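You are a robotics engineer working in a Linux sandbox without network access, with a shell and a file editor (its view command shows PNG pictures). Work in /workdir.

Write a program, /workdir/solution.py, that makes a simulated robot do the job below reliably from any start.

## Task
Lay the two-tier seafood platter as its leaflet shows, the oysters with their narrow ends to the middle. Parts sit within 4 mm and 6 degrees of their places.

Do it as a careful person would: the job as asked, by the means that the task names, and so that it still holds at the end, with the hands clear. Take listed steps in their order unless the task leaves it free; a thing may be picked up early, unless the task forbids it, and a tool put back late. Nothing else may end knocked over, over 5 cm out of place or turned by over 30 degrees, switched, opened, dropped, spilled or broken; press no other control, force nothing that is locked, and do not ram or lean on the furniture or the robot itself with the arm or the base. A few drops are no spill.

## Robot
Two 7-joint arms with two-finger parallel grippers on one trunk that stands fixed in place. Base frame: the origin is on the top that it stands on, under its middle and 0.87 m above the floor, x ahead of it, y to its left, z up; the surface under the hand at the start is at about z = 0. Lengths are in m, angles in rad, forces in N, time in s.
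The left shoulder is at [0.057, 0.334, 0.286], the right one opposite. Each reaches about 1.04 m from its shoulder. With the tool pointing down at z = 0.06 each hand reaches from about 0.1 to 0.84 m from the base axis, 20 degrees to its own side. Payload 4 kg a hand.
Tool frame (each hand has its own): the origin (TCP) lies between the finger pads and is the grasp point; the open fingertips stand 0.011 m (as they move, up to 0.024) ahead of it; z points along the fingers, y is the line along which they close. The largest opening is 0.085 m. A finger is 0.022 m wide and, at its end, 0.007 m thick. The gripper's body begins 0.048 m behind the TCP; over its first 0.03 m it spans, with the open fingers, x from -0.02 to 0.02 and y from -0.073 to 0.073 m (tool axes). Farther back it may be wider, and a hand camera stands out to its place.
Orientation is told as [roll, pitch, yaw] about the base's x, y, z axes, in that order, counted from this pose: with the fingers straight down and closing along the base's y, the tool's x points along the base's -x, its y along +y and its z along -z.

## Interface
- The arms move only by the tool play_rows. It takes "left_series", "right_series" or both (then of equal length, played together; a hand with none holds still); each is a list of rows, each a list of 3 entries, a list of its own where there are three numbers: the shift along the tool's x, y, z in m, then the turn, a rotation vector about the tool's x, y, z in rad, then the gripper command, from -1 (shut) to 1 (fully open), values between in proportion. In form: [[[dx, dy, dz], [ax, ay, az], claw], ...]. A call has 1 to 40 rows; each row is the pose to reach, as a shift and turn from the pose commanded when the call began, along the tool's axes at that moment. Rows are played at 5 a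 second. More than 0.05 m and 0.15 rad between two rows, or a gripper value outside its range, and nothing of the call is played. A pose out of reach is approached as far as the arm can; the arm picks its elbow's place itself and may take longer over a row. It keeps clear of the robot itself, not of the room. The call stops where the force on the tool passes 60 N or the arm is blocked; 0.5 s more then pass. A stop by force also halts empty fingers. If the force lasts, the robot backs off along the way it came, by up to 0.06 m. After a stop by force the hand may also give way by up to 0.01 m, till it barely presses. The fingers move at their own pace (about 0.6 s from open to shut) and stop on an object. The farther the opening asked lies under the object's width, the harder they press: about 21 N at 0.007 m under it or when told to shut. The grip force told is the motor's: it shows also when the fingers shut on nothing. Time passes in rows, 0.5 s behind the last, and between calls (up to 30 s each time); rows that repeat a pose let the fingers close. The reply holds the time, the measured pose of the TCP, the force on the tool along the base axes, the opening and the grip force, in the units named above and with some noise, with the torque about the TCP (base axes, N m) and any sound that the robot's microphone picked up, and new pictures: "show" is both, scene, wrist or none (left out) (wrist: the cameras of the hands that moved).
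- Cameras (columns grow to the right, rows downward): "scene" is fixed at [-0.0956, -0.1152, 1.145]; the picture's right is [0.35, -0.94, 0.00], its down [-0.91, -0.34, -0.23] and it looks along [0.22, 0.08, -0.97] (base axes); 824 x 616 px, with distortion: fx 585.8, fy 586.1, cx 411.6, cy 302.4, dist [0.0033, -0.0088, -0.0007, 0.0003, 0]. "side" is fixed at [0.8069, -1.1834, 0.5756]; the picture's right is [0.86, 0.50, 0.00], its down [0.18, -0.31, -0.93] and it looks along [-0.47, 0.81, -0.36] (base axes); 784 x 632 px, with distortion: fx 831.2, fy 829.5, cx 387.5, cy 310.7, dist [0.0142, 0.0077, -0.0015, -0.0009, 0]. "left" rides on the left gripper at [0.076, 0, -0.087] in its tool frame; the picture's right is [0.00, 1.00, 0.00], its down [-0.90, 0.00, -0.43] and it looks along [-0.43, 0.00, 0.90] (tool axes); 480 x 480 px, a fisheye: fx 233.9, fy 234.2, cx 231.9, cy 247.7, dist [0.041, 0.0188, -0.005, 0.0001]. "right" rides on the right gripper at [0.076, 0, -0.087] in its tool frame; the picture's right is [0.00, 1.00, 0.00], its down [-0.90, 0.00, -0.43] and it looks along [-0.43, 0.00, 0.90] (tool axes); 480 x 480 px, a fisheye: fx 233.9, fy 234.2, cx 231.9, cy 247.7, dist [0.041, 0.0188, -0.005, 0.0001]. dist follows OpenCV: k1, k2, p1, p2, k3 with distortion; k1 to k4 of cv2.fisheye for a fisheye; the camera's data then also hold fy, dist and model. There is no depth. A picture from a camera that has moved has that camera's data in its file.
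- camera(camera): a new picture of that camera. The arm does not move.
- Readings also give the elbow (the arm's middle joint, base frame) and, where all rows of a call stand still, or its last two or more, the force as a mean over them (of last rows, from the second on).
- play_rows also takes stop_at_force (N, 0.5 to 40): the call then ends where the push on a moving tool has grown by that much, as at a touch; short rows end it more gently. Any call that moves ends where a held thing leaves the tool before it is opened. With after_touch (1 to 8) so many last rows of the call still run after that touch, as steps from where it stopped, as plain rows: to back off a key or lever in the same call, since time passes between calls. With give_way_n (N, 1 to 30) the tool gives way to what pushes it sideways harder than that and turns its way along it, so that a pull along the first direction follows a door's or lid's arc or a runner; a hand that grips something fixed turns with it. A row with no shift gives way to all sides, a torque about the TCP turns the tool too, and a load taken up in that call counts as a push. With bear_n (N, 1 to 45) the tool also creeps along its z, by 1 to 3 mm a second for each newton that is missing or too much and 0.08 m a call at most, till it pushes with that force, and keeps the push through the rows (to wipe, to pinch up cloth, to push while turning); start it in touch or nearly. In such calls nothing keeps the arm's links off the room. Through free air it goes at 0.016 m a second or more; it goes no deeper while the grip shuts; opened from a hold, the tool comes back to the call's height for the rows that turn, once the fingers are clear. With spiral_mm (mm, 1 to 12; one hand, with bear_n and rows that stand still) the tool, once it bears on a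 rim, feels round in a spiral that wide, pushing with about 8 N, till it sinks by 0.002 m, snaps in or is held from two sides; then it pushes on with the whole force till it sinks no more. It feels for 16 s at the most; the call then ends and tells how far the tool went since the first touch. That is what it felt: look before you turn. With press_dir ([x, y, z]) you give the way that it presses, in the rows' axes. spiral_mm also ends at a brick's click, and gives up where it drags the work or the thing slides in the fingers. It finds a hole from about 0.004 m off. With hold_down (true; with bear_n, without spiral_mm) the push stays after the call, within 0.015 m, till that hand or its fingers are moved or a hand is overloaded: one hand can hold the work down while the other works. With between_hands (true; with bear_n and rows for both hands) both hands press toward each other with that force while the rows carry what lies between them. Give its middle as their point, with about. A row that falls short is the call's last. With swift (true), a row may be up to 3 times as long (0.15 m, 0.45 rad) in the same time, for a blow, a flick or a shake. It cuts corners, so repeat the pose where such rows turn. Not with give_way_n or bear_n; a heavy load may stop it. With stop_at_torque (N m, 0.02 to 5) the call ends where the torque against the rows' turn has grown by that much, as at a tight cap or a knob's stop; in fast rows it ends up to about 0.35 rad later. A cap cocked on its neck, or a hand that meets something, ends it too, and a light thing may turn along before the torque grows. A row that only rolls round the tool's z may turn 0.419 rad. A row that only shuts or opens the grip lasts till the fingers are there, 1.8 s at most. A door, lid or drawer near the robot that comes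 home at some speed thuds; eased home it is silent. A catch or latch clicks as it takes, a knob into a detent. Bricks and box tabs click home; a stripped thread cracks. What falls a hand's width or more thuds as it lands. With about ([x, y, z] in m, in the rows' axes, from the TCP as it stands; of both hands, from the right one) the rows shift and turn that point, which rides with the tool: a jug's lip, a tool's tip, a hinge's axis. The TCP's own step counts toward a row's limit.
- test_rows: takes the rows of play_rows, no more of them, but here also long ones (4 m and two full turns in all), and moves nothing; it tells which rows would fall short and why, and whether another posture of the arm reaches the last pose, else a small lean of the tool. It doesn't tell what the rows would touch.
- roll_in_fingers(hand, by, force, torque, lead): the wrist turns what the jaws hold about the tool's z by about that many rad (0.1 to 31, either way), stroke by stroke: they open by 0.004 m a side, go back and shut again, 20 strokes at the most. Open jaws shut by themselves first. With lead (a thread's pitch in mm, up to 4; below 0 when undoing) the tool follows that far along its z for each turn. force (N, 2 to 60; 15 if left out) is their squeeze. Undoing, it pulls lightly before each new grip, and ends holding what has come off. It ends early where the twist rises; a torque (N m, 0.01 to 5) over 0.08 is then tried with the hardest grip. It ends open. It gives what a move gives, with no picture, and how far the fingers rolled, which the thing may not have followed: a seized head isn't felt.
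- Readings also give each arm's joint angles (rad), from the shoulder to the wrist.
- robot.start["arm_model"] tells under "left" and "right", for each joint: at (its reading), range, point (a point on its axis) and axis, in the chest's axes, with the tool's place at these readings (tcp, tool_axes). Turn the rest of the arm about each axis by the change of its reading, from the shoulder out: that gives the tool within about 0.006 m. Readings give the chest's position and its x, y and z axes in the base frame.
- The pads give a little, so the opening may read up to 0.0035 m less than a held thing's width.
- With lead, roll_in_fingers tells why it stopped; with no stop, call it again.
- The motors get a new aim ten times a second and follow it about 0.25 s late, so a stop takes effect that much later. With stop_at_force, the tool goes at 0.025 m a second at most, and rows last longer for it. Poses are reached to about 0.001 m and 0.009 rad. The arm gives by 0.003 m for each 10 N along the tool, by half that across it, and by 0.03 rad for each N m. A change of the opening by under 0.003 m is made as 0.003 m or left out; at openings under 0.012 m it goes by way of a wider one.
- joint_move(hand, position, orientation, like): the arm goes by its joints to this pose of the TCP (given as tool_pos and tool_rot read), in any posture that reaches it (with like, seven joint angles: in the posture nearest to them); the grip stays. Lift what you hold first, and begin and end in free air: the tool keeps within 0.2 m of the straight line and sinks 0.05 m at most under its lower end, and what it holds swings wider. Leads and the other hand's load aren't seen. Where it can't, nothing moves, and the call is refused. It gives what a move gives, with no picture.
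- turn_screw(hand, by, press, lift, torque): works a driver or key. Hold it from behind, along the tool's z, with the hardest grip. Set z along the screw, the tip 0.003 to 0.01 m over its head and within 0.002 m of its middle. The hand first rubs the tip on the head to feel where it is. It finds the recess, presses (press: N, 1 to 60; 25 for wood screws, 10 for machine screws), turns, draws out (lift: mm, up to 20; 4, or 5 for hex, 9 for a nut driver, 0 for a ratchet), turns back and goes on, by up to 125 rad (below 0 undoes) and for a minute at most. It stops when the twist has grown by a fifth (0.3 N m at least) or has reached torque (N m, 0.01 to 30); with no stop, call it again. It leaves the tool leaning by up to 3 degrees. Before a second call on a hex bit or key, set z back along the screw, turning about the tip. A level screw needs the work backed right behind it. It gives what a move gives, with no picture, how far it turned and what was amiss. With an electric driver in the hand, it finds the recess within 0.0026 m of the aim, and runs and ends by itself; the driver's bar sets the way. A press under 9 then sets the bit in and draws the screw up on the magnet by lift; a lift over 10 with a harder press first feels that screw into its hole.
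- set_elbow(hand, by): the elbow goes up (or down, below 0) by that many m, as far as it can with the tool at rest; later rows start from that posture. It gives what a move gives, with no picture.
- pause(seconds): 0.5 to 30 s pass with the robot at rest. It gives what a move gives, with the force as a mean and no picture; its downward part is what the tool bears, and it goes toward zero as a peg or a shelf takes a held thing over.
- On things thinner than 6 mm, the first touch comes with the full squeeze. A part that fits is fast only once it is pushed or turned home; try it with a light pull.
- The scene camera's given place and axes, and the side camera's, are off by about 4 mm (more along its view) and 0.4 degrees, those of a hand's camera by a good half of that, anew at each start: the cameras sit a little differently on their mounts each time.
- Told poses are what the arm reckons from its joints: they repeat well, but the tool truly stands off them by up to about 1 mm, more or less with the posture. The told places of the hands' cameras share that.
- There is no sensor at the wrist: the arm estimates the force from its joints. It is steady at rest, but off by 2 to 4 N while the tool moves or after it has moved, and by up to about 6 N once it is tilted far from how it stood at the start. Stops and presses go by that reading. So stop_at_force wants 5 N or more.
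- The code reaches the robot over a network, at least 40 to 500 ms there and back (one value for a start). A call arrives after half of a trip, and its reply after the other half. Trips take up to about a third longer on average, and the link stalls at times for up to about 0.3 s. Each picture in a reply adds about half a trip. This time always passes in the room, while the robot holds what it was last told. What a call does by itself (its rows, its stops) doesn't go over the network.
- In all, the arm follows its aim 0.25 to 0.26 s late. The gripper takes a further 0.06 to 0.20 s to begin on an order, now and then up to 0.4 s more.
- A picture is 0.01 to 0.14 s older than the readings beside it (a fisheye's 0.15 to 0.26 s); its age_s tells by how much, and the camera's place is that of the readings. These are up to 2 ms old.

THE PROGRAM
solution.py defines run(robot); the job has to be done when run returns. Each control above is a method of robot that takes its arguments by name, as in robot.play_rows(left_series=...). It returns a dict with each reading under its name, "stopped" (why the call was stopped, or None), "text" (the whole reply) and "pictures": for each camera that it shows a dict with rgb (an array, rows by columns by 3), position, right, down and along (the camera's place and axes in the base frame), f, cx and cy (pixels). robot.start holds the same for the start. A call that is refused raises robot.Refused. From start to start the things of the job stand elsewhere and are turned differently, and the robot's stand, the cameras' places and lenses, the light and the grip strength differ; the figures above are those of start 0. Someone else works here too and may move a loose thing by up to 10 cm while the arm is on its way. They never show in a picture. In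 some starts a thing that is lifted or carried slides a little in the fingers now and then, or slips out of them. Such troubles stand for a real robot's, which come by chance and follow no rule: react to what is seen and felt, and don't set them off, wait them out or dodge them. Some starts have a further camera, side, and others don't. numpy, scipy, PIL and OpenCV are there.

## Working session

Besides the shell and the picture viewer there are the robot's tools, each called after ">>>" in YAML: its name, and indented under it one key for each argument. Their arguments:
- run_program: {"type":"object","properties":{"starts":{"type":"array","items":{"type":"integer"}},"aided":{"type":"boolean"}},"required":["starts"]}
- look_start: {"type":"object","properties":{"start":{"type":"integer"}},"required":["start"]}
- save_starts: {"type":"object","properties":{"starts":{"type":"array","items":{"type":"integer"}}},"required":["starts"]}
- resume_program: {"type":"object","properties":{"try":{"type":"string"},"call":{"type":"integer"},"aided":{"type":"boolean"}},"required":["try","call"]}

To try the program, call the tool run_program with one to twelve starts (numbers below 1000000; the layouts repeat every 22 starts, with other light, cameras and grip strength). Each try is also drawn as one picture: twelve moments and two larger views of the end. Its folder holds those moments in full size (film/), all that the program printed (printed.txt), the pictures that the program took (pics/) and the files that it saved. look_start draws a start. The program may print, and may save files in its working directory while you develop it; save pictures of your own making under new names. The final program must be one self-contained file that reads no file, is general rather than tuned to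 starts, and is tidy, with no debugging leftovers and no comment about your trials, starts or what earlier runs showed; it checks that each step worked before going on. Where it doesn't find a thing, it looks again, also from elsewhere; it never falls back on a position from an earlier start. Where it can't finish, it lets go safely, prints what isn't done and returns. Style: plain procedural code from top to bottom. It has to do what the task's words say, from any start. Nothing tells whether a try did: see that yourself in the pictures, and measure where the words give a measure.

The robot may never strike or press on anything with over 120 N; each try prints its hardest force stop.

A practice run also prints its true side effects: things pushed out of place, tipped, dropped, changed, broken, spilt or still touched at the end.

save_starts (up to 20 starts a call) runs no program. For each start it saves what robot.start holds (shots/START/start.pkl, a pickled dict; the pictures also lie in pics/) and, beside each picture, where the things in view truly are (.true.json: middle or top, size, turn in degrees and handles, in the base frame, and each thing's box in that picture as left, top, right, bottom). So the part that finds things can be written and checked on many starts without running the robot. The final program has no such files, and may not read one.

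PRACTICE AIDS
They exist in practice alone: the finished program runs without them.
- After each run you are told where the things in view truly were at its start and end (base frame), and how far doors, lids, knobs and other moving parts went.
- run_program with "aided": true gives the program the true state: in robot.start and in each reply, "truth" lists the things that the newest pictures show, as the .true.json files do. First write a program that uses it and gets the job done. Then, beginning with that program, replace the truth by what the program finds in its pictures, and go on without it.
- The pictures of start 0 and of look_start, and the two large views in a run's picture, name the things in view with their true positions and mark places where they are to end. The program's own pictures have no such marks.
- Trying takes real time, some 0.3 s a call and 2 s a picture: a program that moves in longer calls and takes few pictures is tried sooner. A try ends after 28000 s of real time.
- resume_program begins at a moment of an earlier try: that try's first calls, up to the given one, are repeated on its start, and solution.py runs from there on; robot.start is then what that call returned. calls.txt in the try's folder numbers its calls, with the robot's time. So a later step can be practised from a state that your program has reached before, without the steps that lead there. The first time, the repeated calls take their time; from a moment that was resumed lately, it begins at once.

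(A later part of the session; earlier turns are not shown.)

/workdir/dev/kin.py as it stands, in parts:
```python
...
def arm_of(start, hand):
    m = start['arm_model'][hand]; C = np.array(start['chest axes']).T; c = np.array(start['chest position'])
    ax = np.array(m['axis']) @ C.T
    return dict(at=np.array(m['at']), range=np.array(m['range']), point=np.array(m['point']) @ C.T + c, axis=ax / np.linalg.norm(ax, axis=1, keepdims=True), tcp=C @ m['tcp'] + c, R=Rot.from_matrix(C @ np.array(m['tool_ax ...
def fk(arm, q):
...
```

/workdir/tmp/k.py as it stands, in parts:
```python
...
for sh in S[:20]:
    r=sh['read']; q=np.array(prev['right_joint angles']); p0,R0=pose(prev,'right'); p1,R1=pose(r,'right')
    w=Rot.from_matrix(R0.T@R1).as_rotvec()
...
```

```bash
cd /workdir; mkdir -p src; cat > src/a_head.py <<'E'
"""Lay the two-tier seafood platter in the order of its leaflet.

Lengths are in metres and angles in radians. A pose is a 4 x 4 matrix in the
base frame. A part's own frame has its origin in the middle of its underside.
A stance is a tool pose with level jaws, written as [x, y, z, yaw, pitch].
"""
from types import SimpleNamespace

import cv2
import numpy as np
from scipy.optimize import least_squares
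from scipy.spatial.transform import Rotation

HANDS = ("right", "left")
UP = np.array([0.0, 0.0, 1.0])

# radius, height: the part's size; folds: how many turns of it look the same;
# width: the opening when it is held; grip_z: the height at which the pads
# meet it; tip_z: how low the fingertips may reach beside it.
KINDS = {
    "lemon": SimpleNamespace(radius=0.025, height=0.028, folds=24, hand="right",
                             width=0.047, grip_z=0.026, tip_z=0.012),
    "pot": SimpleNamespace(radius=0.024, height=0.031, folds=24, hand="right",
                           width=0.047, grip_z=0.024, tip_z=0.012),
    "oyster": SimpleNamespace(radius=0.040, height=0.020, folds=1, hand="left",
                              width=0.048, grip_z=0.017, tip_z=0.010),
    "stand": SimpleNamespace(radius=0.051, height=0.100, folds=4, hand="right",
                             width=0.007, grip_z=0.095, tip_z=0.074),
    "dish": SimpleNamespace(radius=0.078, height=0.034, folds=24, hand="right",
                            width=0.004, grip_z=0.028, tip_z=0.019),
    "urchin": SimpleNamespace(radius=0.024, height=0.027, folds=5, hand="left",
                              width=0.044, grip_z=0.014, tip_z=0.006),
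}
PLATTER_RADIUS, PLATTER_RIM_Z = 0.161, 0.030
HOLLOW_Z, RIDGE_Z = 0.016, 0.024
SOCKET_RADIUS, SOCKET_Z = 0.0075, 0.034
LEG_CIRCLE = 0.048
LEG_ANGLES = np.radians([45, 135, 225, 315])

# The leaflet's steps: kind, bearing in degrees (0 is away from the robot,
# 90 is to its left), distance from the platter's middle, height.
LEAFLET = [
    [("lemon", 234, 0.110, HOLLOW_Z), ("lemon", 54, 0.110, HOLLOW_Z),
     ("pot", 270, 0.110, HOLLOW_Z), ("pot", 90, 0.110, HOLLOW_Z)],
    [("oyster", bearing, 0.110, HOLLOW_Z) for bearing in (-54, -18, 18, 126, 162, 198)],
    [("stand", 0, 0.0, HOLLOW_Z)],
    [("dish", 0, 0.0, 0.108)],
    [("urchin", bearing, 0.042, 0.124) for bearing in (-60, 60, 180)],
]


# ---------------------------------------------------------------- geometry

def wrap(angle, period=2 * np.pi):
    return (angle + period / 2) % period - period / 2


def make_pose(position=(0, 0, 0), turn=(0, 0, 0)):
    pose = np.eye(4)
    pose[:3, :3] = Rotation.from_rotvec(turn).as_matrix()
    pose[:3, 3] = position
    return pose


def shifted(pose, shift):
    return make_pose(shift) @ pose


def yaw_of(pose):
    return np.arctan2(pose[1, 0], pose[0, 0])


def tilt_of(pose):
    return np.arccos(np.clip(pose[2, 2], -1, 1))


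def apart(a, b):
    """The horizontal distance between two poses."""
    return np.linalg.norm(a[:2, 3] - b[:2, 3])


def transform(pose, points):
    return points @ np.swapaxes(pose[..., :3, :3], -1, -2) + pose[..., None, :3, 3]


def polar(radius, angle, z):
    return np.stack(np.broadcast_arrays(radius * np.cos(angle), radius * np.sin(angle), z), -1)


def circle(radius, z, count):
    return polar(radius, np.arange(count) * 2 * np.pi / count, z)


def stance_pose(stance):
    stance = np.asarray(stance, float)
    turns = Rotation.from_euler("ZY", stance[..., 3:].reshape(-1, 2)).as_matrix()
    pose = np.zeros(stance.shape[:-1] + (4, 4))
    pose[..., :3, :3] = turns.reshape(stance.shape[:-1] + (3, 3)) * [-1, 1, -1]
    pose[..., :3, 3] = stance[..., :3]
    pose[..., 3, 3] = 1
    return pose


def at_height(stance, z):
    stance = np.array(stance, float)
    stance[..., 2] = z
    return stance


E
cat > src/c_plan.py <<'E'
# -------------------------------------------------------------- kinematics

WRIST_BACK = 0.309
HAND_BALLS = np.array([
    [0, 0, 0, 0.025], [0, 0.03, -0.005, 0.018], [0, -0.03, -0.005, 0.018],
    [0, 0.048, -0.06, 0.028], [0, -0.048, -0.06, 0.028], [0.076, 0, -0.095, 0.025],
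    [0.04, 0, -0.16, 0.042], [0, 0, -0.11, 0.042], [0, 0, -0.17, 0.046],
    [0, 0, -0.24, 0.046], [0, 0, -WRIST_BACK, 0.055]])
MAST = [([0, 0, 0], [0, 0, 0.06], 0.05), ([-0.08, 0, 0.105], [0.062, 0, 0.105], 0.028),
        ([0, 0, 0.11], [-0.2, 0, 0.9], 0.025), ([-0.15, -0.06, 0.85], [-0.15, 0.06, 0.85], 0.08)]


def read_arm(start, hand):
    model = start["arm_model"][hand]
    chest = make_pose(start["chest position"])
    chest[:3, :3] = np.array(start["chest axes"]).T
    tool = make_pose(model["tcp"], Rotation.from_matrix(np.array(model["tool_axes"]).T).as_rotvec())
    axes = np.array(model["axis"]) @ chest[:3, :3].T
    points = transform(chest, np.array(model["point"]))
    return SimpleNamespace(at=np.array(model["at"]), limits=np.array(model["range"]),
                           axes=axes / np.linalg.norm(axes, axis=1, keepdims=True), points=points,
                           tool=chest @ tool, shoulder=np.r_[points[0, :2], points[1, 2]])


def forward(arm, joints):
    """Tool poses, joint places and joint axes for rows of joint angles."""
    moved = np.tile(np.eye(4), (len(joints), 1, 1))
    step = moved.copy()
    points, axes = [], []
    for point, axis, angle in zip(arm.points, arm.axes, (joints - arm.at).T):
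        points.append(moved[:, :3, :3] @ point + moved[:, :3, 3])
        axes.append(moved[:, :3, :3] @ axis)
        step[:, :3, :3] = Rotation.from_rotvec(angle[:, None] * axis).as_matrix()
        step[:, :3, 3] = point - step[:, :3, :3] @ point
        moved = moved @ step
    return moved @ arm.tool, np.stack(points, 1), np.stack(axes, 1)


def follow(arm, joints, poses, rounds=3):
    """Reach the poses with the least joint motion; also tell what error is left."""
    for _ in range(rounds):
        tool, points, axes = forward(arm, joints)
        turn = Rotation.from_matrix(poses[:, :3, :3] @ tool[:, :3, :3].transpose(0, 2, 1))
        error = np.c_[poses[:, :3, 3] - tool[:, :3, 3], 0.3 * turn.as_rotvec()]
        slopes = np.concatenate([np.cross(axes, tool[:, None, :3, 3] - points), 0.3 * axes], 2)
        normal = slopes.transpose(0, 2, 1) @ slopes + 1e-5 * np.eye(6)
        change = (slopes @ np.linalg.solve(normal, error[..., None]))[..., 0]
        joints = joints + change / np.maximum(1, np.abs(change).max(1, keepdims=True) / 0.6)
    return joints, np.linalg.norm(error, axis=1)


def wrist_of(stances):
    return stances[..., :3] - WRIST_BACK * stance_pose(stances)[..., :3, 2]


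def postures(arm, stances, swing):
    """Elbow-up joint angles for the stances, with the elbow swung aside by about swing."""
    offset = wrist_of(stances) - arm.shoulder
    bearing = np.arctan2(offset[:, 1], offset[:, 0])
    signs = np.sign(forward(arm, np.zeros((1, 7)))[2][0].sum(1))
    joints = np.tile([0, 0.7, 0, 1.8, 0, 0.7, 0.0], (len(stances), 1))
    joints[:, 0], joints[:, 2] = bearing + swing, -1.2 * swing
    tool = forward(arm, joints * signs)[0]
    joints[:, 6] = np.arctan2(-tool[:, 0, 1], tool[:, 1, 1]) - stances[:, 3]
    joints, error = follow(arm, joints * signs, stance_pose(stances), 10)
    return wrap(joints), error


def joint_room(arm, joints):
    room = np.minimum(joints - arm.limits[:, 0], arm.limits[:, 1] - joints)
    return (room * [1, 1, 1, 3, 1, 1, 1]).min(1)


# --------------------------------------------------------------- clearance

def other(hand):
    return "left" if hand == "right" else "right"


def joints_now(job, hand):
    return np.array(job.now[hand + "_joint angles"])


def ball_room(job, hand, centres, radii):
    """Free room between balls on an arm and the robot's body or the edge of the work area."""
    tool, points, _ = forward(job.arms[other(hand)], joints_now(job, other(hand))[None])
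    shoulder, elbow, wrist = points[0, [1, 3, 5]]
    rods = MAST + [(arm.shoulder * [1, 1, 0], arm.shoulder, 0.048) for arm in job.arms.values()]
    rods += [(shoulder, elbow, 0.08), (elbow, wrist, 0.08), (wrist, tool[0, :3, 3], 0.11)]
    room = np.full(centres.shape[:-1], np.inf)
    for a, b, radius in rods:
        along = np.subtract(b, a)
        share = np.clip((centres - a) @ along / (along @ along), 0, 1)
        room = np.minimum(room, np.linalg.norm(centres - a - share[..., None] * along, axis=-1) - radius)
    x, y, z = np.moveaxis(centres, -1, 0)
    middle = job.platter[:3, 3]
    spots = np.array([middle] + [part.pose[:3, 3] for part in job.parts])
    wall = max(middle[1] + 0.56, spots[:, 1].max() + 0.09) - y
    clutter = np.maximum(y - min(middle[1] - 0.62, spots[:, 1].min() - 0.1), z - 0.33)
    leaflet = np.max([0.87 * (middle[0] + 0.175 - x) + 0.5 * z, z - 0.3, abs(y - middle[1]) - 0.29], 0)
    leaflet = np.maximum(leaflet, np.where(abs(y - middle[1]) > 0.15, leaflet + 0.02, leaflet))
    return (np.min([room, wall, clutter, leaflet], 0) - radii).min(-1)


def arm_room(job, hand, joints):
    tool, points, _ = forward(job.arms[hand], joints)
    links = [points[:, 2], points[:, 3], (points[:, 3] + points[:, 4]) / 2, points[:, 4]]
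    centres = np.concatenate([transform(tool, HAND_BALLS[:, :3]), np.stack(links, 1)], 1)
    return ball_room(job, hand, centres, np.r_[HAND_BALLS[:, 3], 0.045, 0.06, 0.05, 0.045])


def body_points(kind):
    """Points on the surface of a part, in its own frame."""
    size = KINDS[kind]
    if kind == "oyster":
        return np.vstack([circle(1, 0.018, 24) * [0.04, 0.024, 1], circle(0.01, 0.02, 4)])
    if kind == "stand":
        legs = [polar(LEG_CIRCLE, LEG_ANGLES, z) for z in np.arange(0, 0.09, 0.012)]
        return np.vstack(legs + [circle(size.radius, size.height, 32)])
    if kind == "dish":
        return np.vstack([circle(size.radius, size.height, 64), circle(size.radius, 0.012, 32)])
    return np.vstack([circle(size.radius, size.height, 16), circle(size.radius, size.height / 2, 16),
                      circle(size.radius / 2, size.height, 6)])


def obstacles(job, without=None):
    platter = [circle(PLATTER_RADIUS, PLATTER_RIM_Z, 120), polar(LEG_CIRCLE, LEG_ANGLES, SOCKET_Z)]
    parts = [transform(part.pose, body_points(part.kind)) for part in job.parts if part is not without]
    return np.vstack([transform(job.platter, np.vstack(platter))] + parts)


def safe_height(job):
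    return max(0.2, obstacles(job)[:, 2].max() + 0.09)


def tip_reach(opening):
    """How far the fingertips stand ahead of the TCP at this opening."""
    return 0.024 - 0.013 * (max(opening - 0.01, 0) / 0.075) ** 2.2


def hand_room(stances, opening, points):
    """Free room between the hand at each stance and the points or the counter."""
    half, tip = opening / 2, tip_reach(opening)
    boxes = np.array([
        [[-0.011, half - 0.008, tip - 0.04], [0.011, half + 0.007, tip]],
        [[-0.011, half - 0.008, tip - 0.04], [0.011, half + 0.013, tip - 0.02]],
        [[-0.019, -1, -0.048], [0.019, min(half + 0.04, 0.075), tip - 0.039]],
        [[-0.02, -1, -0.1], [0.02, 0.075, -0.048]],
        [[-0.04, -1, -0.3], [0.04, 0.045, -0.078]],
        [[0.04, -1, -0.12], [0.097, 0.018, -0.074]],
        [[0, -1, -0.18], [0.075, 0.047, -0.14]]])
    poses = stance_pose(stances)
    local = transform(np.linalg.inv(poses), points).astype(np.float32)
    local[..., 1] = np.abs(local[..., 1])
    room = np.full(len(stances), 0.1)
    for low, high in boxes.astype(np.float32):
        gap = np.linalg.norm(local - np.clip(local, low, high), axis=-1)
        corners = np.array([[low[0], 0, high[2]], [high[0], 0, high[2]]])
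        above = transform(poses, corners)[..., 2].min(1) + (0.01 if high[2] > 0 else -0.004)
        room = np.min([room, gap.min(1, initial=0.1), above], 0)
    return room


# ---------------------------------------------------------------- planning

def squeeze_cost(room, least, plenty):
    """Nothing where there is plenty of room, rising as it shrinks, endless under the least."""
    return np.where(room < least, np.inf, np.clip((plenty - room) / (plenty - least), 0, 1) ** 2)


def stance_cost(job, hand, stances, opening, points):
    reach = np.linalg.norm(wrist_of(stances) - job.arms[hand].shoulder, axis=1)
    balls = transform(stance_pose(stances), HAND_BALLS[:, :3])
    cost = squeeze_cost(reach, 0.252, 0.28) + squeeze_cost(-reach, -0.71, -0.66)
    cost += 2 * squeeze_cost(ball_room(job, hand, balls, HAND_BALLS[:, 3]), 0.005, 0.045)
    able = np.isfinite(cost)
    if able.any():
        near = points[np.linalg.norm(points[:, :2] - stances[:, :2].mean(0), axis=1) < 0.25]
        cost[able] += 2 * squeeze_cost(hand_room(stances[able], opening, near), 0.001, 0.015)
    return cost


def posture_cost(job, hand, joints, error):
    cost = squeeze_cost(joint_room(job.arms[hand], joints), 0.08, 0.35)
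    cost += squeeze_cost(arm_room(job, hand, joints), 0.003, 0.04)
    return np.where(error < 0.01, cost, np.inf)


def grips(kind):
    """The stances at which an upright part can be held, in its own frame."""
    size = KINDS[kind]
    if kind == "stand":
        holds = [(LEG_CIRCLE, at, at + side) for at in (33.75, 56.25) for side in (-90, 90)]
    elif kind == "dish":
        holds = [(size.radius - 0.002, 0, side) for side in (-90, 90)]
    elif kind == "oyster":
        holds = [(0.006, 0, yaw) for yaw in (0, 180)]
    else:
        holds = [(0, 0, yaw) for yaw in np.arange(0, 360 / size.folds, 18)]
    stances = []
    for pitch in np.radians([0, 8, -8, 15, -15, 21, -21, 27, -27, 33, -33, 39, -39]):
        edge = 0.012 * np.sin(pitch) if kind in ("oyster", "dish", "urchin") else 0
        depth = (size.grip_z - size.tip_z - (0.011 - abs(edge)) * abs(np.sin(pitch))) / np.cos(pitch)
        pad = np.array([-edge, 0, tip_reach(size.width) - depth])
        for radius, bearing, yaw in holds:
            stance = np.r_[polar(radius, np.radians(bearing), size.grip_z), np.radians(yaw), pitch]
            stance[:3] -= stance_pose(stance)[:3, :3] @ pad
            stances.append(stance)
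    return np.array(stances)


def grip_stances(pose, stances, turn=0.0):
    """Stances given in an upright part's frame, once it is turned and put at the pose."""
    yaw = yaw_of(pose) + turn
    placed = transform(make_pose(pose[:3, 3], yaw * UP), stances[:, :3])
    return np.c_[placed, stances[:, 3] + yaw, stances[:, 4]]


def carry_way(arm, starts, ends):
    """Stances from start to end that lead the wrist in a bow round the shoulder."""
    share = np.linspace(0, 1, 11)[:, None]
    way = starts + share[..., None] * (ends - starts)
    first, last = [(wrist_of(s) - arm.shoulder) @ [1, 1j, 0] for s in (starts, ends)]
    radius = abs(first) + share * (abs(last) - abs(first))
    radius += np.maximum(0.38 - radius, 0) * np.sin(np.pi * share)
    bearing = np.angle(first) + share * (np.angle(last) - np.angle(first))
    way[..., :2] += (polar(radius, bearing, 0) + arm.shoulder - wrist_of(way))[..., :2]
    return way


def plan_move(job, part, picks, places, pairs, hands=HANDS):
    """The best ways of carrying a part, for (pick, place) pairs of stances, best first."""
    size = KINDS[part.kind]
    points = obstacles(job, part)
    plans = []
    for hand in sorted(hands, key=lambda name: name != size.hand):
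        extra = 1.5 * (hand != size.hand)
        if plans and min(plan.cost for plan in plans) < extra + 1:
            break
        arm = job.arms[hand]
        pick_cost = stance_cost(job, hand, picks, size.width + 0.016, points)
        pick_cost += 2 * np.abs(picks[:, 4]) + 2 * np.maximum(-picks[:, 4], 0) + extra
        place_cost = stance_cost(job, hand, places, size.width + 0.01, points)
        i, j = np.tile(pairs, (2, 1)).T
        turn = wrap(places[j, 3] - picks[i, 3])
        turn[len(pairs):] -= np.copysign(2 * np.pi, turn[len(pairs):])
        rough = pick_cost[i] + place_cost[j] + 0.1 * np.abs(turn) ** 1.5
        order = np.argsort(rough)[:min(np.isfinite(rough).sum(), 900)]
        for begin in range(0, len(order), 60):
            if plans and min(plan.cost for plan in plans) < rough[order[begin]] + 0.7:
                break
            k = np.repeat(order[begin:begin + 60], 3)
            swing = np.tile([0, 0.6, -0.6], len(k) // 3)
            starts, ends = picks[i[k]], places[j[k]]
            ends[:, 3] = starts[:, 3] + turn[k]
            level = np.maximum(starts[:, 2], ends[:, 2]) + 0.05
            way = carry_way(arm, at_height(starts, level), at_height(ends, level))
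            joints, error = postures(arm, starts, swing)
            above, above_error = follow(arm, joints, stance_pose(at_height(starts, safe_height(job))), 6)
            cost = np.maximum(posture_cost(job, hand, joints, error), posture_cost(job, hand, above, above_error))
            for stances in [*way, ends, at_height(ends, safe_height(job))]:
                joints, error = follow(arm, joints, stance_pose(stances), 4)
                cost = np.maximum(cost, posture_cost(job, hand, joints, error))
            cost += rough[k] + 0.2 * np.abs(swing)
            plans += [SimpleNamespace(hand=hand, cost=cost[n], pick=starts[n], place=ends[n],
                                      index=j[k[n]], joints=above[n])
                      for n in np.flatnonzero(np.isfinite(cost))]
    return sorted(plans, key=lambda plan: plan.cost)


def plan_upright(job, part, goals, hands=HANDS):
    """Plans that take an upright part to one of the goal poses."""
    folds = KINDS[part.kind].folds
    turns = np.arange(folds) * 2 * np.pi / folds
    held = grips(part.kind)
    picks = np.vstack([grip_stances(part.pose, held, turn) for turn in turns])
    places = np.vstack([grip_stances(goal, held, turn) for goal in goals for turn in turns])
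    same_grip = np.subtract.outer(np.arange(len(picks)), np.arange(len(places))) % len(held) == 0
    plans = plan_move(job, part, picks, places, np.argwhere(same_grip), hands)
    for plan in plans:
        plan.goal = plan.index // (folds * len(held))
    return plans


def goal_pose(job, place):
    kind, bearing, distance, z = place
    yaw = {"oyster": np.radians(bearing), "urchin": -np.pi / 2}.get(kind, 0)
    return job.platter @ make_pose(polar(distance, np.radians(bearing), z), yaw * UP)


def park_stance(job, hand):
    side = 0.38 if hand == "left" else -0.38
    return np.array([0.42, job.platter[1, 3] + side, 0.3, np.sign(side) * 1.0, 0])


E
cat > dev/tl.py <<'E'
import pickle, json, glob, time
NAMES={'lemon half':'lemon','sauce pot':'pot','oyster':'oyster','ring stand':'stand','ice dish':'dish','sea urchin':'urchin','ice platter':'platter'}
def true_pose(t):
    yaw=np.radians(t['yaw']+(90 if t['name']=='ice platter' else 0))
    return make_pose([t['centre'][0],t['centre'][1],t['foot_top_z'][0] if t['tilt']<1 else t['centre'][2]-t['size'][2]/2],yaw*UP)
def load_start(i):
    s=pickle.load(open(f'/workdir/shots/{i}/start.pkl','rb')); T={}
    for f in glob.glob(f'/workdir/shots/{i}/pics/*.true.json'):
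        for t in json.load(open(f))['things']: T[(t['name'],tuple(t['centre']))]=t
    return s,list(T.values())
np.set_printoptions(precision=3,suppress=True,linewidth=200)
E
cat > tmp/pl.py <<'E'
import sys
for f in ('src/a_head.py','src/c_plan.py','dev/tl.py'): exec(open(f).read())
for i in map(int,sys.argv[1:]):
    s,T=load_start(i)
    job=SimpleNamespace(now=dict(s),arms={h:read_arm(s,h) for h in HANDS},parts=[])
    for t in T:
        if t['name']=='ice platter': job.platter=true_pose(t)
        else: job.parts.append(SimpleNamespace(kind=NAMES[t['name']],pose=true_pose(t),done=False))
    for h in HANDS: job.now[h+'_joint angles']=postures(job.arms[h],park_stance(job,h)[None],0)[0][0]
    out=[];t0=time.time()
    for step in LEAFLET:
        free=list(step)
        for part in sorted([p for p in job.parts if p.kind in [f[0] for f in step]],key=lambda p:np.linalg.norm(p.pose[:2,3]-job.arms[KINDS[p.kind].hand].shoulder[:2])):
            mine=[f for f in free if f[0]==part.kind]
            plans=plan_upright(job,part,[goal_pose(job,f) for f in mine])
            if not plans: out.append(f'{part.kind}:NONE'); g=0
            else:
                p=plans[0]; g=p.goal; out.append(f'{part.kind[0]}:{p.hand[0].upper()}{np.degrees(p.pick[4]):.0f}/{p.cost:.1f}')
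            part.pose=goal_pose(job,mine[g]); free.remove(mine[g])
    print(i,' '.join(out),f'{time.time()-t0:.0f}s',flush=True)
E
export OMP_NUM_THREADS=1 OPENBLAS_NUM_THREADS=1; python3 tmp/pl.py $(seq 0 10) > tmp/o1 2>&1 & python3 tmp/pl.py $(seq 11 21) > tmp/o2 2>&1; wait; cat tmp/o1 tmp/o2
```

```text
0 l:R33/1.6 l:R33/1.7 p:R15/0.5 p:R0/0.0 o:L21/2.1 o:L21/2.6 o:L15/1.7 o:L0/1.3 o:L0/1.4 o:L0/1.6 s:R0/0.0 d:R0/0.0 u:L0/0.1 u:L0/0.1 u:L0/0.0 2s
1 l:L-8/3.3 l:R8/0.5 p:R0/0.0 p:R0/0.0 o:L0/0.4 o:L0/1.1 o:L0/0.9 o:L0/1.5 o:L0/1.9 o:L0/1.6 s:R0/0.0 d:R0/0.0 u:L0/1.4 u:L0/0.2 u:L0/0.0 2s
2 pot:NONE p:R15/0.5 l:R-8/0.6 l:R0/0.0 o:L-21/2.5 o:L-21/2.9 o:L15/1.9 o:L0/0.4 o:L0/1.3 o:L0/1.3 s:R0/0.0 d:R0/0.0 u:L0/0.1 u:L0/0.1 u:L0/0.0 2s
3 l:R33/1.3 p:R0/0.0 p:R0/0.0 l:R15/0.6 o:L15/1.9 o:L8/1.2 o:L0/0.9 o:L0/1.3 o:L15/1.7 o:L0/1.4 s:R0/0.0 d:R0/0.0 u:L0/0.1 u:L0/0.1 u:L0/0.0 2s
4 p:R39/1.9 l:R27/1.0 l:R21/0.9 p:R0/0.0 o:L0/1.0 o:L0/1.1 o:L0/0.8 o:L0/1.7 o:L0/1.3 o:L0/1.6 s:R15/0.7 d:R0/0.0 u:L0/0.1 u:L0/0.0 u:L0/0.1 2s
5 l:L-15/3.3 l:R33/1.3 p:R8/0.3 p:R0/0.0 o:L21/2.3 o:L15/2.2 o:L-8/1.5 o:L0/1.3 o:L0/1.2 o:L0/1.6 s:R0/0.0 d:R0/0.0 u:L0/0.1 u:L0/0.1 u:L0/0.0 3s
6 l:R27/1.6 p:R21/0.8 l:R39/2.2 p:R0/0.0 o:L15/1.9 o:L-15/2.2 o:L8/1.0 o:L0/1.3 o:L0/1.7 o:L0/1.6 s:R0/0.0 d:R0/0.0 u:L0/0.1 u:L0/0.1 u:L0/0.0 2s
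7 p:R15/0.5 l:R0/0.0 l:R0/0.0 p:R0/0.0 o:L-21/2.8 o:L21/1.8 o:L15/1.9 o:L0/1.4 o:L0/1.3 o:L0/1.6 s:R21/0.9 d:R0/0.0 u:L0/0.1 u:L0/0.0 u:L0/0.1 2s
8 l:R33/1.5 p:R27/1.1 l:R0/0.0 pot:NONE o:L-8/1.5 o:L-8/1.5 o:L0/0.9 o:L0/1.3 o:L0/1.3 o:L0/1.6 s:R0/0.0 d:R0/0.0 u:L0/0.7 u:L0/1.0 u:L0/0.1 3s
9 p:R8/0.3 p:R0/0.0 l:R0/0.0 l:R0/0.0 o:L-15/2.2 o:L15/1.5 o:L0/0.6 o:L0/1.7 o:L8/1.9 o:L0/1.7 s:R15/0.6 d:R0/0.0 u:L0/0.1 u:L0/0.1 u:L0/0.0 2s
10 l:R21/0.9 p:R8/0.3 l:R0/0.0 p:R0/0.0 o:L15/1.8 o:L8/1.6 o:L15/1.4 o:L0/1.7 o:L0/1.4 o:L0/1.6 s:R21/0.9 d:R0/0.0 u:L0/0.1 u:L0/0.0 u:L0/0.1 2s
11 l:R33/1.6 p:R15/0.9 p:R8/0.3 l:R0/0.2 o:L15/2.0 o:L15/1.4 o:L-15/1.7 o:L0/1.3 o:L0/1.3 o:L0/1.6 s:R0/0.0 d:R0/0.2 u:L0/0.1 u:L0/0.0 u:L0/0.1 2s
12 l:R33/1.4 l:R8/0.3 p:R0/0.2 p:R0/0.0 o:L-15/2.2 o:L8/1.6 o:L0/0.5 o:L0/1.8 o:L8/1.8 o:L8/1.7 s:R0/0.0 d:R0/0.0 u:L0/0.2 u:L0/0.1 u:L0/0.0 2s
13 l:R33/1.5 l:R33/1.3 p:R39/1.4 p:R0/0.0 o:L-21/2.4 o:L21/2.6 o:L8/2.1 o:L0/0.7 o:L0/1.3 o:L0/1.6 s:R0/0.0 d:R0/0.0 u:L0/0.1 u:L0/0.1 u:L0/0.0 2s
14 l:R39/1.9 p:R8/0.3 l:R0/0.0 p:R0/1.1 o:L27/2.4 o:L21/2.5 o:L-8/3.0 o:L0/2.2 o:L0/1.5 o:L0/1.6 s:R0/0.0 d:R0/0.0 u:L0/0.1 u:L0/0.1 u:L0/0.0 2s
15 l:R21/1.5 p:R15/1.7 l:R15/0.6 p:R0/0.0 o:L15/2.0 o:L15/1.4 o:L15/1.8 o:L0/1.4 o:L0/1.3 o:L0/1.7 s:R0/0.0 d:R0/0.0 u:L0/0.1 u:L0/0.0 u:L0/0.1 2s
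16 l:R27/1.2 p:R8/0.5 l:R8/0.3 p:R0/0.0 o:L-21/2.4 o:L15/2.4 o:L8/1.4 o:L0/0.6 o:L0/1.3 o:L0/1.6 s:R15/0.7 d:R0/0.0 u:L0/0.1 u:L0/0.1 u:L0/0.0 2s
17 l:R8/0.7 l:R0/0.3 p:R0/0.1 p:R0/0.0 o:L27/2.9 o:L27/2.2 o:L15/1.3 o:L-8/2.0 o:L15/1.8 o:L0/1.3 s:R21/0.8 d:R0/0.0 u:L0/0.1 u:L0/0.1 u:L0/0.0 2s
18 l:R39/1.5 p:R8/0.9 l:R8/0.5 p:R0/0.0 o:L-15/2.1 o:L15/1.7 o:L8/1.2 o:L0/1.2 o:L0/1.3 o:L0/1.6 s:R0/0.0 d:R0/0.0 u:L0/0.1 u:L0/0.0 u:L0/0.1 2s
19 p:R33/1.3 l:R27/1.2 l:R15/0.5 p:R0/0.0 o:L8/1.1 o:L0/1.1 o:L0/0.9 o:L0/1.7 o:L0/1.4 o:L0/1.6 s:R21/0.9 d:R0/0.0 u:L0/0.1 u:L0/0.0 u:L0/0.1 2s
20 p:R33/1.5 p:R27/1.1 l:R8/0.3 l:R0/0.0 o:L-8/1.6 o:L8/1.0 o:L0/1.5 o:L0/1.7 o:L0/1.3 o:L0/1.6 s:R0/0.0 d:R0/0.0 u:L0/0.1 u:L0/0.1 u:L0/0.0 2s
21 l:R27/1.6 p:R27/1.1 l:R0/0.0 p:R0/0.2 o:L33/2.6 o:L27/2.4 o:L21/1.5 o:L0/1.5 o:L-8/1.5 o:L15/1.6 s:R0/0.0 d:R0/0.0 u:L0/0.1 u:L0/0.0 u:L0/0.1 2s
```

```bash
cd /workdir; df -h . | tail -1; cat > src/d_move.py <<'E'
# ------------------------------------------------------------------ motion

class Trouble(Exception):
    """A step did not go as planned and has to be begun afresh."""


def tool_now(job, hand):
    pose = make_pose(job.now[hand + "_tool_pos"])
    pose[:3, :3] = Rotation.from_euler("xyz", job.now[hand + "_tool_rot"]).as_matrix() * [-1, 1, -1]
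    return pose


def difference(a, b):
    """The shift and the turn, in a's axes, that lead from pose a to pose b."""
    change = np.linalg.inv(a) @ b
    return change[:3, 3], Rotation.from_matrix(change[:3, :3]).as_rotvec()


def as_rows(job, hand, origin, poses):
    claw = float(np.clip(2 * job.opening[hand] / 0.085 - 1, -1, 1))
    return [[*(entry.tolist() for entry in difference(origin, pose)), claw] for pose in poses]


def eased(way, step):
    """Poses a row apart along the way, with a soft start and a soft end."""
    legs = [difference(a, b) for a, b in zip(way, way[1:])]
    ends = np.cumsum([0] + [max(np.linalg.norm(shift) / step, np.linalg.norm(turn) / 0.13, 1e-6)
                            for shift, turn in legs])
    count = int(np.ceil(ends[-1])) + 3
    speed = np.minimum(np.minimum(np.arange(count) + 1, count - np.arange(count)) / 4, 1)
    poses = []
    for at in np.interp(np.cumsum(speed) / speed.sum() * ends[-1], ends, np.arange(len(ends))):
        leg = min(int(at), len(legs) - 1)
        poses.append(way[leg] @ make_pose(*(np.array(legs[leg]) * (at - leg))))
    return poses


def glide(job, hand, way, step=0.03, **options):
    """Move the tool through the poses and let it settle; return why it stopped early, if it did."""
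    origin = tool_now(job, hand)
    poses = eased([origin, *way], step) + [way[-1]] * 2
    for begin in range(0, len(poses), 40):
        rows = as_rows(job, hand, origin, poses[begin:begin + 40])
        job.now = job.robot.play_rows(**{hand + "_series": rows}, **options)
        if job.now["stopped"]:
            break
        origin = poses[begin + len(rows) - 1]
    return job.now["stopped"]


def arrive(job, hand, way, step=0.03, **options):
    stopped = glide(job, hand, way, step, **options)
    shift, turn = difference(tool_now(job, hand), way[-1])
    if stopped or np.linalg.norm(shift) > 0.003 or np.linalg.norm(turn) > 0.03:
        raise Trouble(stopped or f"the {hand} hand fell short")


def in_reach(job, hand, way):
    rows = as_rows(job, hand, tool_now(job, hand), way)
    return "would fall short" not in job.robot.test_rows(**{hand + "_series": rows})["text"]


def set_fingers(job, hand, opening):
    job.opening[hand] = opening
    job.now = job.robot.play_rows(**{hand + "_series": as_rows(job, hand, np.eye(4), [np.eye(4)] * 3)})
    return job.now[hand + "_opening"]


def rise(job, hand):
    tool = tool_now(job, hand)
    if tool[2, 3] < safe_height(job) - 0.005:
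        glide(job, hand, [shifted(tool, (safe_height(job) - tool[2, 3]) * UP)])


def route_room(job, hand, route):
    joints = np.vstack([np.linspace(a, b, 16) for a, b in zip(route, route[1:])])
    heights = forward(job.arms[hand], joints)[0][:, 2, 3]
    return min(arm_room(job, hand, joints).min(), heights.min() - safe_height(job) + 0.06)


def swing_to(job, hand, joints):
    """Take the empty hand to a posture, high above the things on the counter."""
    rise(job, hand)
    arm, now = job.arms[hand], joints_now(job, hand)
    home = postures(arm, park_stance(job, hand)[None], 0)[0][0]
    stops = [[], [np.r_[home[:6], (now[6] + joints[6]) / 2]],
             [np.r_[home[:6], now[6]], np.r_[home[:6], joints[6]]]]
    route = max(stops, key=lambda via: min(route_room(job, hand, [now, *via, joints]), 0.01))
    for posture in route + [joints]:
        tool = forward(arm, posture[None])[0][0]
        angles = Rotation.from_matrix(tool[:3, :3] * [-1, 1, -1]).as_euler("xyz")
        try:
            job.now = job.robot.joint_move(hand=hand, position=tool[:3, 3].tolist(),
                                           orientation=angles.tolist(), like=posture.tolist())
        except job.robot.Refused as refusal:
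            raise Trouble(str(refusal))
        if job.now["stopped"]:
            raise Trouble(job.now["stopped"])


def swing_to_any(job, hand, stances):
    """Go to whichever of the stances is easiest to take up."""
    swing = np.tile([0, 0.6, -0.6], len(stances))
    joints, error = postures(job.arms[hand], np.repeat(stances, 3, 0), swing)
    cost = posture_cost(job, hand, joints, error) + 0.2 * np.abs(swing)
    cost += 0.05 * np.abs(joints - joints_now(job, hand)).max(1)
    if not np.isfinite(cost).any():
        raise Trouble(f"the {hand} arm has no posture for that place")
    swing_to(job, hand, joints[np.argmin(cost)])
    return stances[np.argmin(cost) // 3]


def park(job, hand):
    stance = park_stance(job, hand)
    if np.linalg.norm(tool_now(job, hand)[:3, 3] - stance[:3]) > 0.02:
        swing_to_any(job, hand, stance + np.outer([0, -0.4, 0.4], [0, 0, 0, 1, 0]))


E
cat > dev/aided.py <<'E'
LOG=[]
def snap(job,cam,tag,part=None):
    r=job.robot.camera(camera=cam); p=dict(r['pictures'][cam])
    p['rgb']=cv2.imencode('.png',p['rgb'])[1]
    p.update(tag=tag,cam=cam,truth=r['truth'],kind=part and part.kind,near=part and part.pose.copy(),read={k:v for k,v in job.now.items() if k not in('pictures','text','truth','arm_model')})
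    LOG.append(p); job.truth=r['truth']
def sync(job,part,near=None):
    near=part.pose if near is None else near
    t=min((t for t in job.truth if NAMES[t['name']]==part.kind),key=lambda t:np.linalg.norm(true_pose(t)[:3,3]-near[:3,3]))
    d=true_pose(t)[:3,3]-near[:3,3]
    return true_pose(t),f"d={np.round(d*1000,1)} yaw={np.degrees(wrap(yaw_of(true_pose(t))-yaw_of(near),2*np.pi/KINDS[part.kind].folds)):.1f} tilt={t['tilt']}"
def view_stance(target,yaw,pitch,distance):
    stance=np.r_[target,yaw,pitch]
    stance[:3]-=stance_pose(stance)[:3,:3]@(np.array([0.076,0,-0.087])+distance*np.array([-0.34,0,0.94]))
    return stance
def one(job,part,goals):
    size=KINDS[part.kind]
    park(job,other(size.hand))
    plans=plan_upright(job,part,goals,[size.hand])
    if not plans or plans[0].cost>3:
        park(job,size.hand); plans=plan_upright(job,part,goals)
    if not plans: raise Trouble('no plan')
    tried=[]
    for plan in plans:
        if any(np.abs(plan.pick-t).max()<0.3 for t in tried): continue
        tried.append(plan.pick)
        hand=plan.hand
        swing_to(job,hand,plan.joints)
        floor=obstacles(job,part)[:,2].max()+0.015
        level=plan.pick[2]-part.pose[2,3]+floor
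        way=stance_pose(carry_way(job.arms[hand],at_height(plan.pick,level)[None],at_height(plan.place,level)[None])[:,0])
        full=[stance_pose(plan.pick),*way,stance_pose(plan.place)]
        txt=job.robot.test_rows(**{hand+'_series':as_rows(job,hand,tool_now(job,hand),full)})['text']
        print(part.kind,hand,'pick',plan.pick,'place',plan.place,'cost %.1f'%plan.cost,'dq %.2f'%np.abs(joints_now(job,hand)-plan.joints).max(),txt,'t',job.now['t'])
        if 'short' not in txt: break
        if len(tried)>3: raise Trouble('no reach')
    set_fingers(job,hand,size.width+0.016)
    snap(job,hand,'high',part); P,s=sync(job,part)
    if apart(P,part.pose)>0.002: part.pose=P; raise Trouble('MOVED at high '+s)
    pick=stance_pose(plan.pick)
    arrive(job,hand,[shifted(pick,0.045*UP)])
    snap(job,hand,'low',part); P,s=sync(job,part)
    if apart(P,part.pose)>0.002: part.pose=P; raise Trouble('MOVED at low '+s)
    arrive(job,hand,[pick],0.005,stop_at_force=10)
    e=difference(tool_now(job,hand),pick)
    w=set_fingers(job,hand,0)
    held=np.linalg.inv(tool_now(job,hand))@part.pose
    print('   grip',w,'err',e[0]*1000,e[1])
    try:
        arrive(job,hand,[way[0]],0.015)
        snap(job,hand,'lifted',part); LOG[-1]['near']=tool_now(job,hand)@held; print('   lifted',sync(job,part,tool_now(job,hand)@held)[1],job.now[hand+'_opening'])
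        place=stance_pose(plan.place)
        arrive(job,hand,[*way[1:],shifted(place,(0.03 if part.kind=='stand' else 0.02)*UP)])
        snap(job,hand,'above',part); LOG[-1]['near']=tool_now(job,hand)@held; P,s=sync(job,part,tool_now(job,hand)@held); print('   above',s,job.now[hand+'_opening'])
        if 'tilt=0' in s or s[-2]=='=':
            place=place@held@np.linalg.inv(P)@tool_now(job,hand)
            arrive(job,hand,[shifted(place,(0.03 if part.kind=='stand' else 0.02)*UP)])
        st=glide(job,hand,[shifted(place,-0.012*UP)],0.003,stop_at_force=6)
        print('   touch dz %.1f'%((tool_now(job,hand)[2,3]-place[2,3])*1000),str(st)[:70])
    except Trouble:
        print(job.now['text'][-400:])
        set_fingers(job,hand,size.width+0.012)
        snap(job,hand,'lost',part); P,s=sync(job,part,tool_now(job,hand)@held); part.pose=P; print('   LOST',s,P[:3,3])
        rise(job,hand); snap(job,hand,'lost',part)
        raise
    set_fingers(job,hand,size.width+0.01)
    part.pose=goals[plan.goal]
    glide(job,hand,[shifted(tool_now(job,hand),0.045*UP)],0.012)
    snap(job,hand,'placed',part); P,s=sync(job,part); print('   placed',s); part.pose=P
    return plan.goal
def run(robot):
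    s=robot.start
    job=SimpleNamespace(robot=robot,now=s,arms={h:read_arm(s,h) for h in HANDS},parts=[],opening={h:0.085 for h in HANDS})
    def load(T):
        job.parts=[]
        for t in T:
            if t['name']=='ice platter': job.platter=true_pose(t)
            else: job.parts.append(SimpleNamespace(kind=NAMES[t['name']],pose=true_pose(t),done=False))
    load(s['truth'])
    try:
        for hand in HANDS: park(job,hand)
        snap(job,'scene','scene'); load(job.truth)
        mid=job.platter[:3,3]+SOCKET_Z*UP
        for hand in HANDS[::-1]:
            park(job,other(hand)); snap(job,other(hand),'park')
            b=np.arctan2(*(mid-job.arms[hand].shoulder)[[1,0]])
            for yaw,pitch in ((b-1.57,0.25),(b+1.57,0.25)):
                swing_to_any(job,hand,view_stance(mid,yaw,pitch,0.28)[None]); glide(job,hand,[tool_now(job,hand)]); snap(job,hand,'calib')
                arrive(job,hand,[stance_pose(view_stance(mid,yaw,pitch,0.16))]); snap(job,hand,'calib')
        for x,y,yaw in ((0.45,mid[1]-0.35,0),(0.17,-0.15,0.6),(0.2,-0.47,-0.3)):
            swing_to_any(job,'right',np.array([view_stance([x,y,0.03],yaw+d,p,0.33) for d in (0,0.4,-0.4) for p in (0.3,0.5)])); glide(job,'right',[tool_now(job,'right')]); snap(job,'right','survey')
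        if len(job.truth)==16: load(job.truth)
        for step in LEAFLET:
            free=list(step)
            for part in sorted([p for p in job.parts if p.kind in [f[0] for f in step]],key=lambda p:np.linalg.norm(p.pose[:2,3]-job.arms[KINDS[p.kind].hand].shoulder[:2])):
                mine=[f for f in free if f[0]==part.kind]
                for attempt in range(3):
                    try:
                        free.remove(mine[one(job,part,[goal_pose(job,f) for f in mine])]); break
                    except Trouble as e:
                        print('TROUBLE',e)
                        for h in HANDS: rise(job,h)
        for hand in HANDS[::-1]:
            park(job,other(hand))
            for yaw in (0,3.14):
                swing_to_any(job,hand,view_stance(mid,yaw,0.2,0.36)[None]); glide(job,hand,[tool_now(job,hand)]); snap(job,hand,'final')
        for hand in HANDS: park(job,hand)
        snap(job,'scene','final')
    finally:
        pickle.dump(LOG,open('log.pkl','wb'))
E
sed -i 's/33, -33, 39, -39\])/33, -33, 39, -39, 45, 51])/' src/c_plan.py
cat src/a_head.py src/c_plan.py src/d_move.py dev/tl.py dev/aided.py > solution.py
```

```text
/dev/vda        252G  1.7G   80G   2% /
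```

>>> run_program:
  starts: [0,9]
  aided: true

```text
start 0: the program ran to its end; ended at 800 s after 328 calls; force stops 0; side effects: none; picture: runs/007_start0/film.png
truly, at the start (base frame, m): ice platter middle [0.358, 0.047, 0.017], turned -92.0 degrees; ring stand middle [0.262, -0.195, 0.05], turned -85.0 degrees; ice dish middle [0.437, -0.224, 0.017], turned -92.0 degrees; sauce pot middle [0.397, -0.358, 0.016], turned 111.0 degrees; oyster middle [0.224, 0.446, 0.014], turned 0.0 degrees; oyster middle [0.224, 0.374, 0.014], turned 5.0 degrees; oyster middle [0.224, 0.302, 0.014], turned -5.0 degrees; lemon half middle [0.171, -0.345, 0.014], turned 131.0 degrees; sauce pot middle [0.279, -0.349, 0.016], turned 179.0 degrees; oyster middle [0.328, 0.446, 0.014], turned 0.0 degrees; oyster middle [0.328, 0.374, 0.014], turned 5.0 degrees; oyster middle [0.328, 0.302, 0.014], turned -5.0 degrees; lemon half middle [0.148, -0.445, 0.014], turned 84.0 degrees; sea urchin middle [0.421, 0.446, 0.018], turned -90.0 degrees; sea urchin middle [0.421, 0.374, 0.018], turned -90.0 degrees; sea urchin middle [0.42, 0.302, 0.018], turned -90.0 degrees
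truly, at the end (base frame, m): ice platter middle [0.358, 0.047, 0.017], turned -92.0 degrees; ring stand middle [0.358, 0.046, 0.066], turned -92.0 degrees; ice dish middle [0.359, 0.046, 0.123], turned -91.0 degrees; sauce pot middle [0.362, 0.157, 0.032], turned 118.0 degrees; oyster middle [0.253, 0.017, 0.026], turned -164.0 degrees; oyster middle [0.419, -0.044, 0.026], turned -56.0 degrees; oyster middle [0.462, 0.01, 0.026], turned -20.0 degrees; lemon half middle [0.426, 0.134, 0.03], turned 133.0 degrees; sauce pot middle [0.353, -0.063, 0.032], turned 177.0 degrees; oyster middle [0.297, 0.138, 0.026], turned 124.0 degrees; oyster middle [0.255, 0.084, 0.026], turned 160.0 degrees; oyster middle [0.465, 0.077, 0.026], turned 17.0 degrees; lemon half middle [0.29, -0.041, 0.03], turned -167.0 degrees; sea urchin middle [0.317, 0.049, 0.138], turned -92.0 degrees; sea urchin middle [0.38, 0.082, 0.138], turned -92.0 degrees; sea urchin middle [0.378, 0.01, 0.138], turned -92.0 degrees
6 0.   ] cost 1.3 dq 0.07 every row is in reach t 513.6
   grip 0.0481 err [-0.1   -0.5    0.212] [ 0.002  0.004 -0.002]
   lifted d=[-0.4  0.6 -0.4] yaw=-0.0 tilt=0 0.0481
   above d=[ 0.1 -0.2 -0.1] yaw=0.0 tilt=1 0.0481
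   touch dz 0.0 stopped in row 10 (left hand): the force on the tool changed by as muc
   placed d=[ 0.5 -0.2  0. ] yaw=0.0 tilt=0
stand right pick [ 0.304 -0.218  0.098 -2.073  0.   ] place [ 0.397  0.019  0.114 -2.195  0.   ] cost 0.0 dq 0.15 every row is in reach t 563.8
   grip 0.0064 err [-0.061 -0.555  0.203] [-0.005 -0.004  0.005]
   lifted d=[ 1.1 -0.7 -0.8] yaw=-0.5 tilt=0 0.0064
   above d=[ 1.6  0.1 -0.9] yaw=-0.5 tilt=0 0.0064
   touch dz 0.0 stopped in row 14 (right hand): the force on the tool changed by as mu
   placed d=[ 0. -1.  0.] yaw=0.0 tilt=0
dish right pick [ 0.401 -0.157  0.043  3.63   0.   ] place [0.322 0.114 0.151 3.63  0.   ] cost 0.0 dq 0.01 every row is in reach t 594.6
   grip 0.0032 err [-0.164  0.136 -0.299] [-0.     0.004 -0.   ]
   lifted d=[-3.6 -0.2 -2.9] yaw=-2.9 tilt=2 0.0032
   above d=[-3.6 -0.3 -3.1] yaw=-2.9 tilt=2 0.0032
   touch dz -5.0 stopped in row 13 (right hand): the force on the tool changed by as mu
   placed d=[ 1. -1. -2.] yaw=1.0 tilt=0
urchin left pick [0.42  0.302 0.032 2.199 0.   ] place [0.378 0.01  0.152 2.164 0.   ] cost 0.0 dq 0.00 every row is in reach t 636.4
   grip 0.0444 err [0.363 0.015 0.479] [-0.002  0.005 -0.   ]
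   lifted d=[ 0.6  0.1 -0. ] yaw=-0.1 tilt=1 0.0444
   above d=[ 0.5 -0.   0.5] yaw=0.3 tilt=0 0.0444
   touch dz 1.6 stopped in row 10 (left hand): the force on the tool changed by as muc
   placed d=[0.3 0.1 0. ] yaw=-0.0 tilt=0
urchin left pick [0.421 0.374 0.032 4.084 0.   ] place [0.38  0.083 0.152 4.049 0.   ] cost 0.1 dq 0.01 every row is in reach t 670.0
   grip 0.0429 err [-0.044  0.279 -0.019] [0. 0. 0.]
   lifted d=[-0.  -0.2  0.6] yaw=0.0 tilt=1 0.0429
   above d=[0.4 0.3 0.8] yaw=0.1 tilt=1 0.0429
   touch dz 1.6 stopped in row 10 (left hand): the force on the tool changed by as muc
   placed d=[-0.3 -0.6  0. ] yaw=-0.0 tilt=0
urchin left pick [0.421 0.446 0.032 3.142 0.   ] place [0.316 0.048 0.152 3.107 0.   ] cost 0.0 dq 0.04 every row is in reach t 707.0
   grip 0.0441 err [ 0.301 -0.399 -0.119] [-0.002  0.     0.004]
   lifted d=[-0.4 -0.  -0.1] yaw=0.0 tilt=1 0.0441
   above d=[0.  0.4 0.4] yaw=-0.4 tilt=0 0.0441
   touch dz 1.2 stopped in row 11 (left hand): the force on the tool changed by as muc
   placed d=[1.  0.5 0. ] yaw=-0.0 tilt=0

start 9: the program ran to its end; ended at 726 s after 329 calls; force stops 0; side effects: platter urchin broken; picture: runs/007_start9/film.png
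truly, at the start (base frame, m): ice platter middle [0.377, -0.143, 0.017], turned -89.0 degrees; ring stand middle [0.171, -0.461, 0.05], turned -148.0 degrees; ice dish middle [0.435, -0.43, 0.017], turned -90.0 degrees; sauce pot middle [0.291, -0.368, 0.016], turned 69.0 degrees; oyster middle [0.235, 0.268, 0.014], turned -7.0 degrees; oyster middle [0.227, 0.197, 0.014], turned -2.0 degrees; oyster middle [0.218, 0.125, 0.014], turned -12.0 degrees; lemon half middle [0.363, -0.602, 0.014], turned 178.0 degrees; sauce pot middle [0.293, -0.508, 0.016], turned 12.0 degrees; oyster middle [0.338, 0.256, 0.014], turned -7.0 degrees; oyster middle [0.33, 0.185, 0.014], turned -2.0 degrees; oyster middle [0.322, 0.113, 0.014], turned -12.0 degrees; lemon half middle [0.438, -0.558, 0.014], turned 152.0 degrees; sea urchin middle [0.43, 0.246, 0.018], turned -97.0 degrees; sea urchin middle [0.422, 0.174, 0.018], turned -97.0 degrees; sea urchin middle [0.414, 0.103, 0.018], turned -97.0 degrees
truly, at the end (base frame, m): ice platter middle [0.377, -0.143, 0.017], turned -89.0 degrees; ring stand middle [0.377, -0.143, 0.066], turned -179.0 degrees; ice dish middle [0.376, -0.143, 0.123], turned -89.0 degrees; sauce pot middle [0.378, -0.253, 0.032], turned 76.0 degrees; oyster middle [0.272, -0.112, 0.026], turned 163.0 degrees; oyster middle [0.481, -0.108, 0.026], turned 19.0 degrees; oyster middle [0.482, -0.174, 0.026], turned -17.0 degrees; lemon half middle [0.315, -0.234, 0.03], turned -179.0 degrees; sauce pot middle [0.375, -0.033, 0.032], turned 16.0 degrees; oyster middle [0.273, -0.178, 0.026], turned -161.0 degrees; oyster middle [0.312, -0.055, 0.026], turned 128.0 degrees; oyster middle [0.443, -0.231, 0.026], turned -53.0 degrees; lemon half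 middle [0.44, -0.053, 0.03], turned 151.0 degrees; sea urchin middle [0.397, -0.107, 0.138], turned -88.0 degrees; sea urchin middle [0.398, -0.179, 0.138], turned -89.0 degrees; sea urchin middle [0.334, -0.144, 0.138], turned -88.0 degrees
ery row is in reach t 470.8
   grip 0.0479 err [-0.119  0.074  0.012] [-0.004 -0.002  0.002]
   lifted d=[-0.7  0.1 -0.6] yaw=0.0 tilt=0 0.0479
   above d=[0.1 0.3 0.1] yaw=0.3 tilt=1 0.0479
   touch dz 0.5 stopped in row 12 (left hand): the force on the tool changed by as muc
   placed d=[-0.2 -0.2  0. ] yaw=0.0 tilt=0
stand right pick [ 0.219 -0.464  0.1   -1.601  0.262] place [ 0.417 -0.17   0.116 -2.142  0.262] cost 0.6 dq 0.11 every row is in reach t 507.2
   grip 0.0073 err [-0.78   0.158  0.178] [-0.     0.004  0.   ]
   lifted d=[1.7 0.3 0.2] yaw=-1.0 tilt=1 0.0073
   above d=[ 1.6 -0.1  0.1] yaw=-1.0 tilt=1 0.0073
   touch dz -0.1 stopped in row 15 (right hand): the force on the tool changed by as mu
   placed d=[0. 0. 0.] yaw=0.0 tilt=0
dish right pick [ 0.435 -0.506  0.043 -3.142  0.   ] place [ 0.378 -0.219  0.151 -3.124  0.   ] cost 0.0 dq 0.01 every row is in reach t 538.1
   grip 0.0048 err [-0.4   -0.201  0.7  ] [0.    0.    0.002]
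   lifted d=[ 1.5 -1.  -1.9] yaw=-0.5 tilt=1 0.0048
   above d=[ 0.7 -1.4 -2.4] yaw=-0.2 tilt=1 0.0048
   touch dz -3.0 stopped in row 12 (right hand): the force on the tool changed by as mu
   placed d=[-1.  0. -2.] yaw=-0.0 tilt=0
urchin left pick [0.43  0.246 0.032 0.82  0.   ] place [ 0.397 -0.106  0.152  0.96   0.   ] cost 0.1 dq 0.02 every row is in reach t 576.5
   grip 0.0431 err [-0.077  0.209  0.381] [ 0.003  0.    -0.003]
   lifted d=[-0.  -0.4 -0.6] yaw=0.5 tilt=0 0.0428
   above d=[ 0.1  0.3 -0.5] yaw=0.0 tilt=0 0.0428
   touch dz 0.9 stopped in row 10 (left hand): the force on the tool changed by as muc
   placed d=[-0.4 -0.7  0. ] yaw=1.0 tilt=0
urchin left pick [0.422 0.174 0.032 2.077 0.   ] place [ 0.399 -0.179  0.152  2.217  0.   ] cost 0.1 dq 0.01 every row is in reach t 607.0
   grip 0.042 err [-0.349 -0.195 -0.119] [0.    0.    0.004]
   lifted d=[ 0.1  0.7 -0.1] yaw=0.3 tilt=0 0.0417
   above d=[-0.1  0.5  0.3] yaw=0.4 tilt=0 0.0417
   touch dz 1.4 stopped in row 11 (left hand): the force on the tool changed by as muc
   placed d=[-0.6  0.   0. ] yaw=-0.0 tilt=0
urchin left pick [0.414 0.103 0.032 3.019 0.   ] place [ 0.335 -0.144  0.152  3.159  0.   ] cost 0.0 dq 0.01 every row is in reach t 638.3
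   grip 0.0437 err [-0.522  0.669 -0.024] [-0.005 -0.002 -0.   ]
   lifted d=[-0.2  0.3 -0.3] yaw=1.0 tilt=1 0.0431
   above d=[ 0.1  0.4 -0.1] yaw=0.4 tilt=0 0.0431
   touch dz 1.1 stopped in row 11 (left hand): the force on the tool changed by as muc
   placed d=[-1.  -0.3  0. ] yaw=1.0 tilt=0
```

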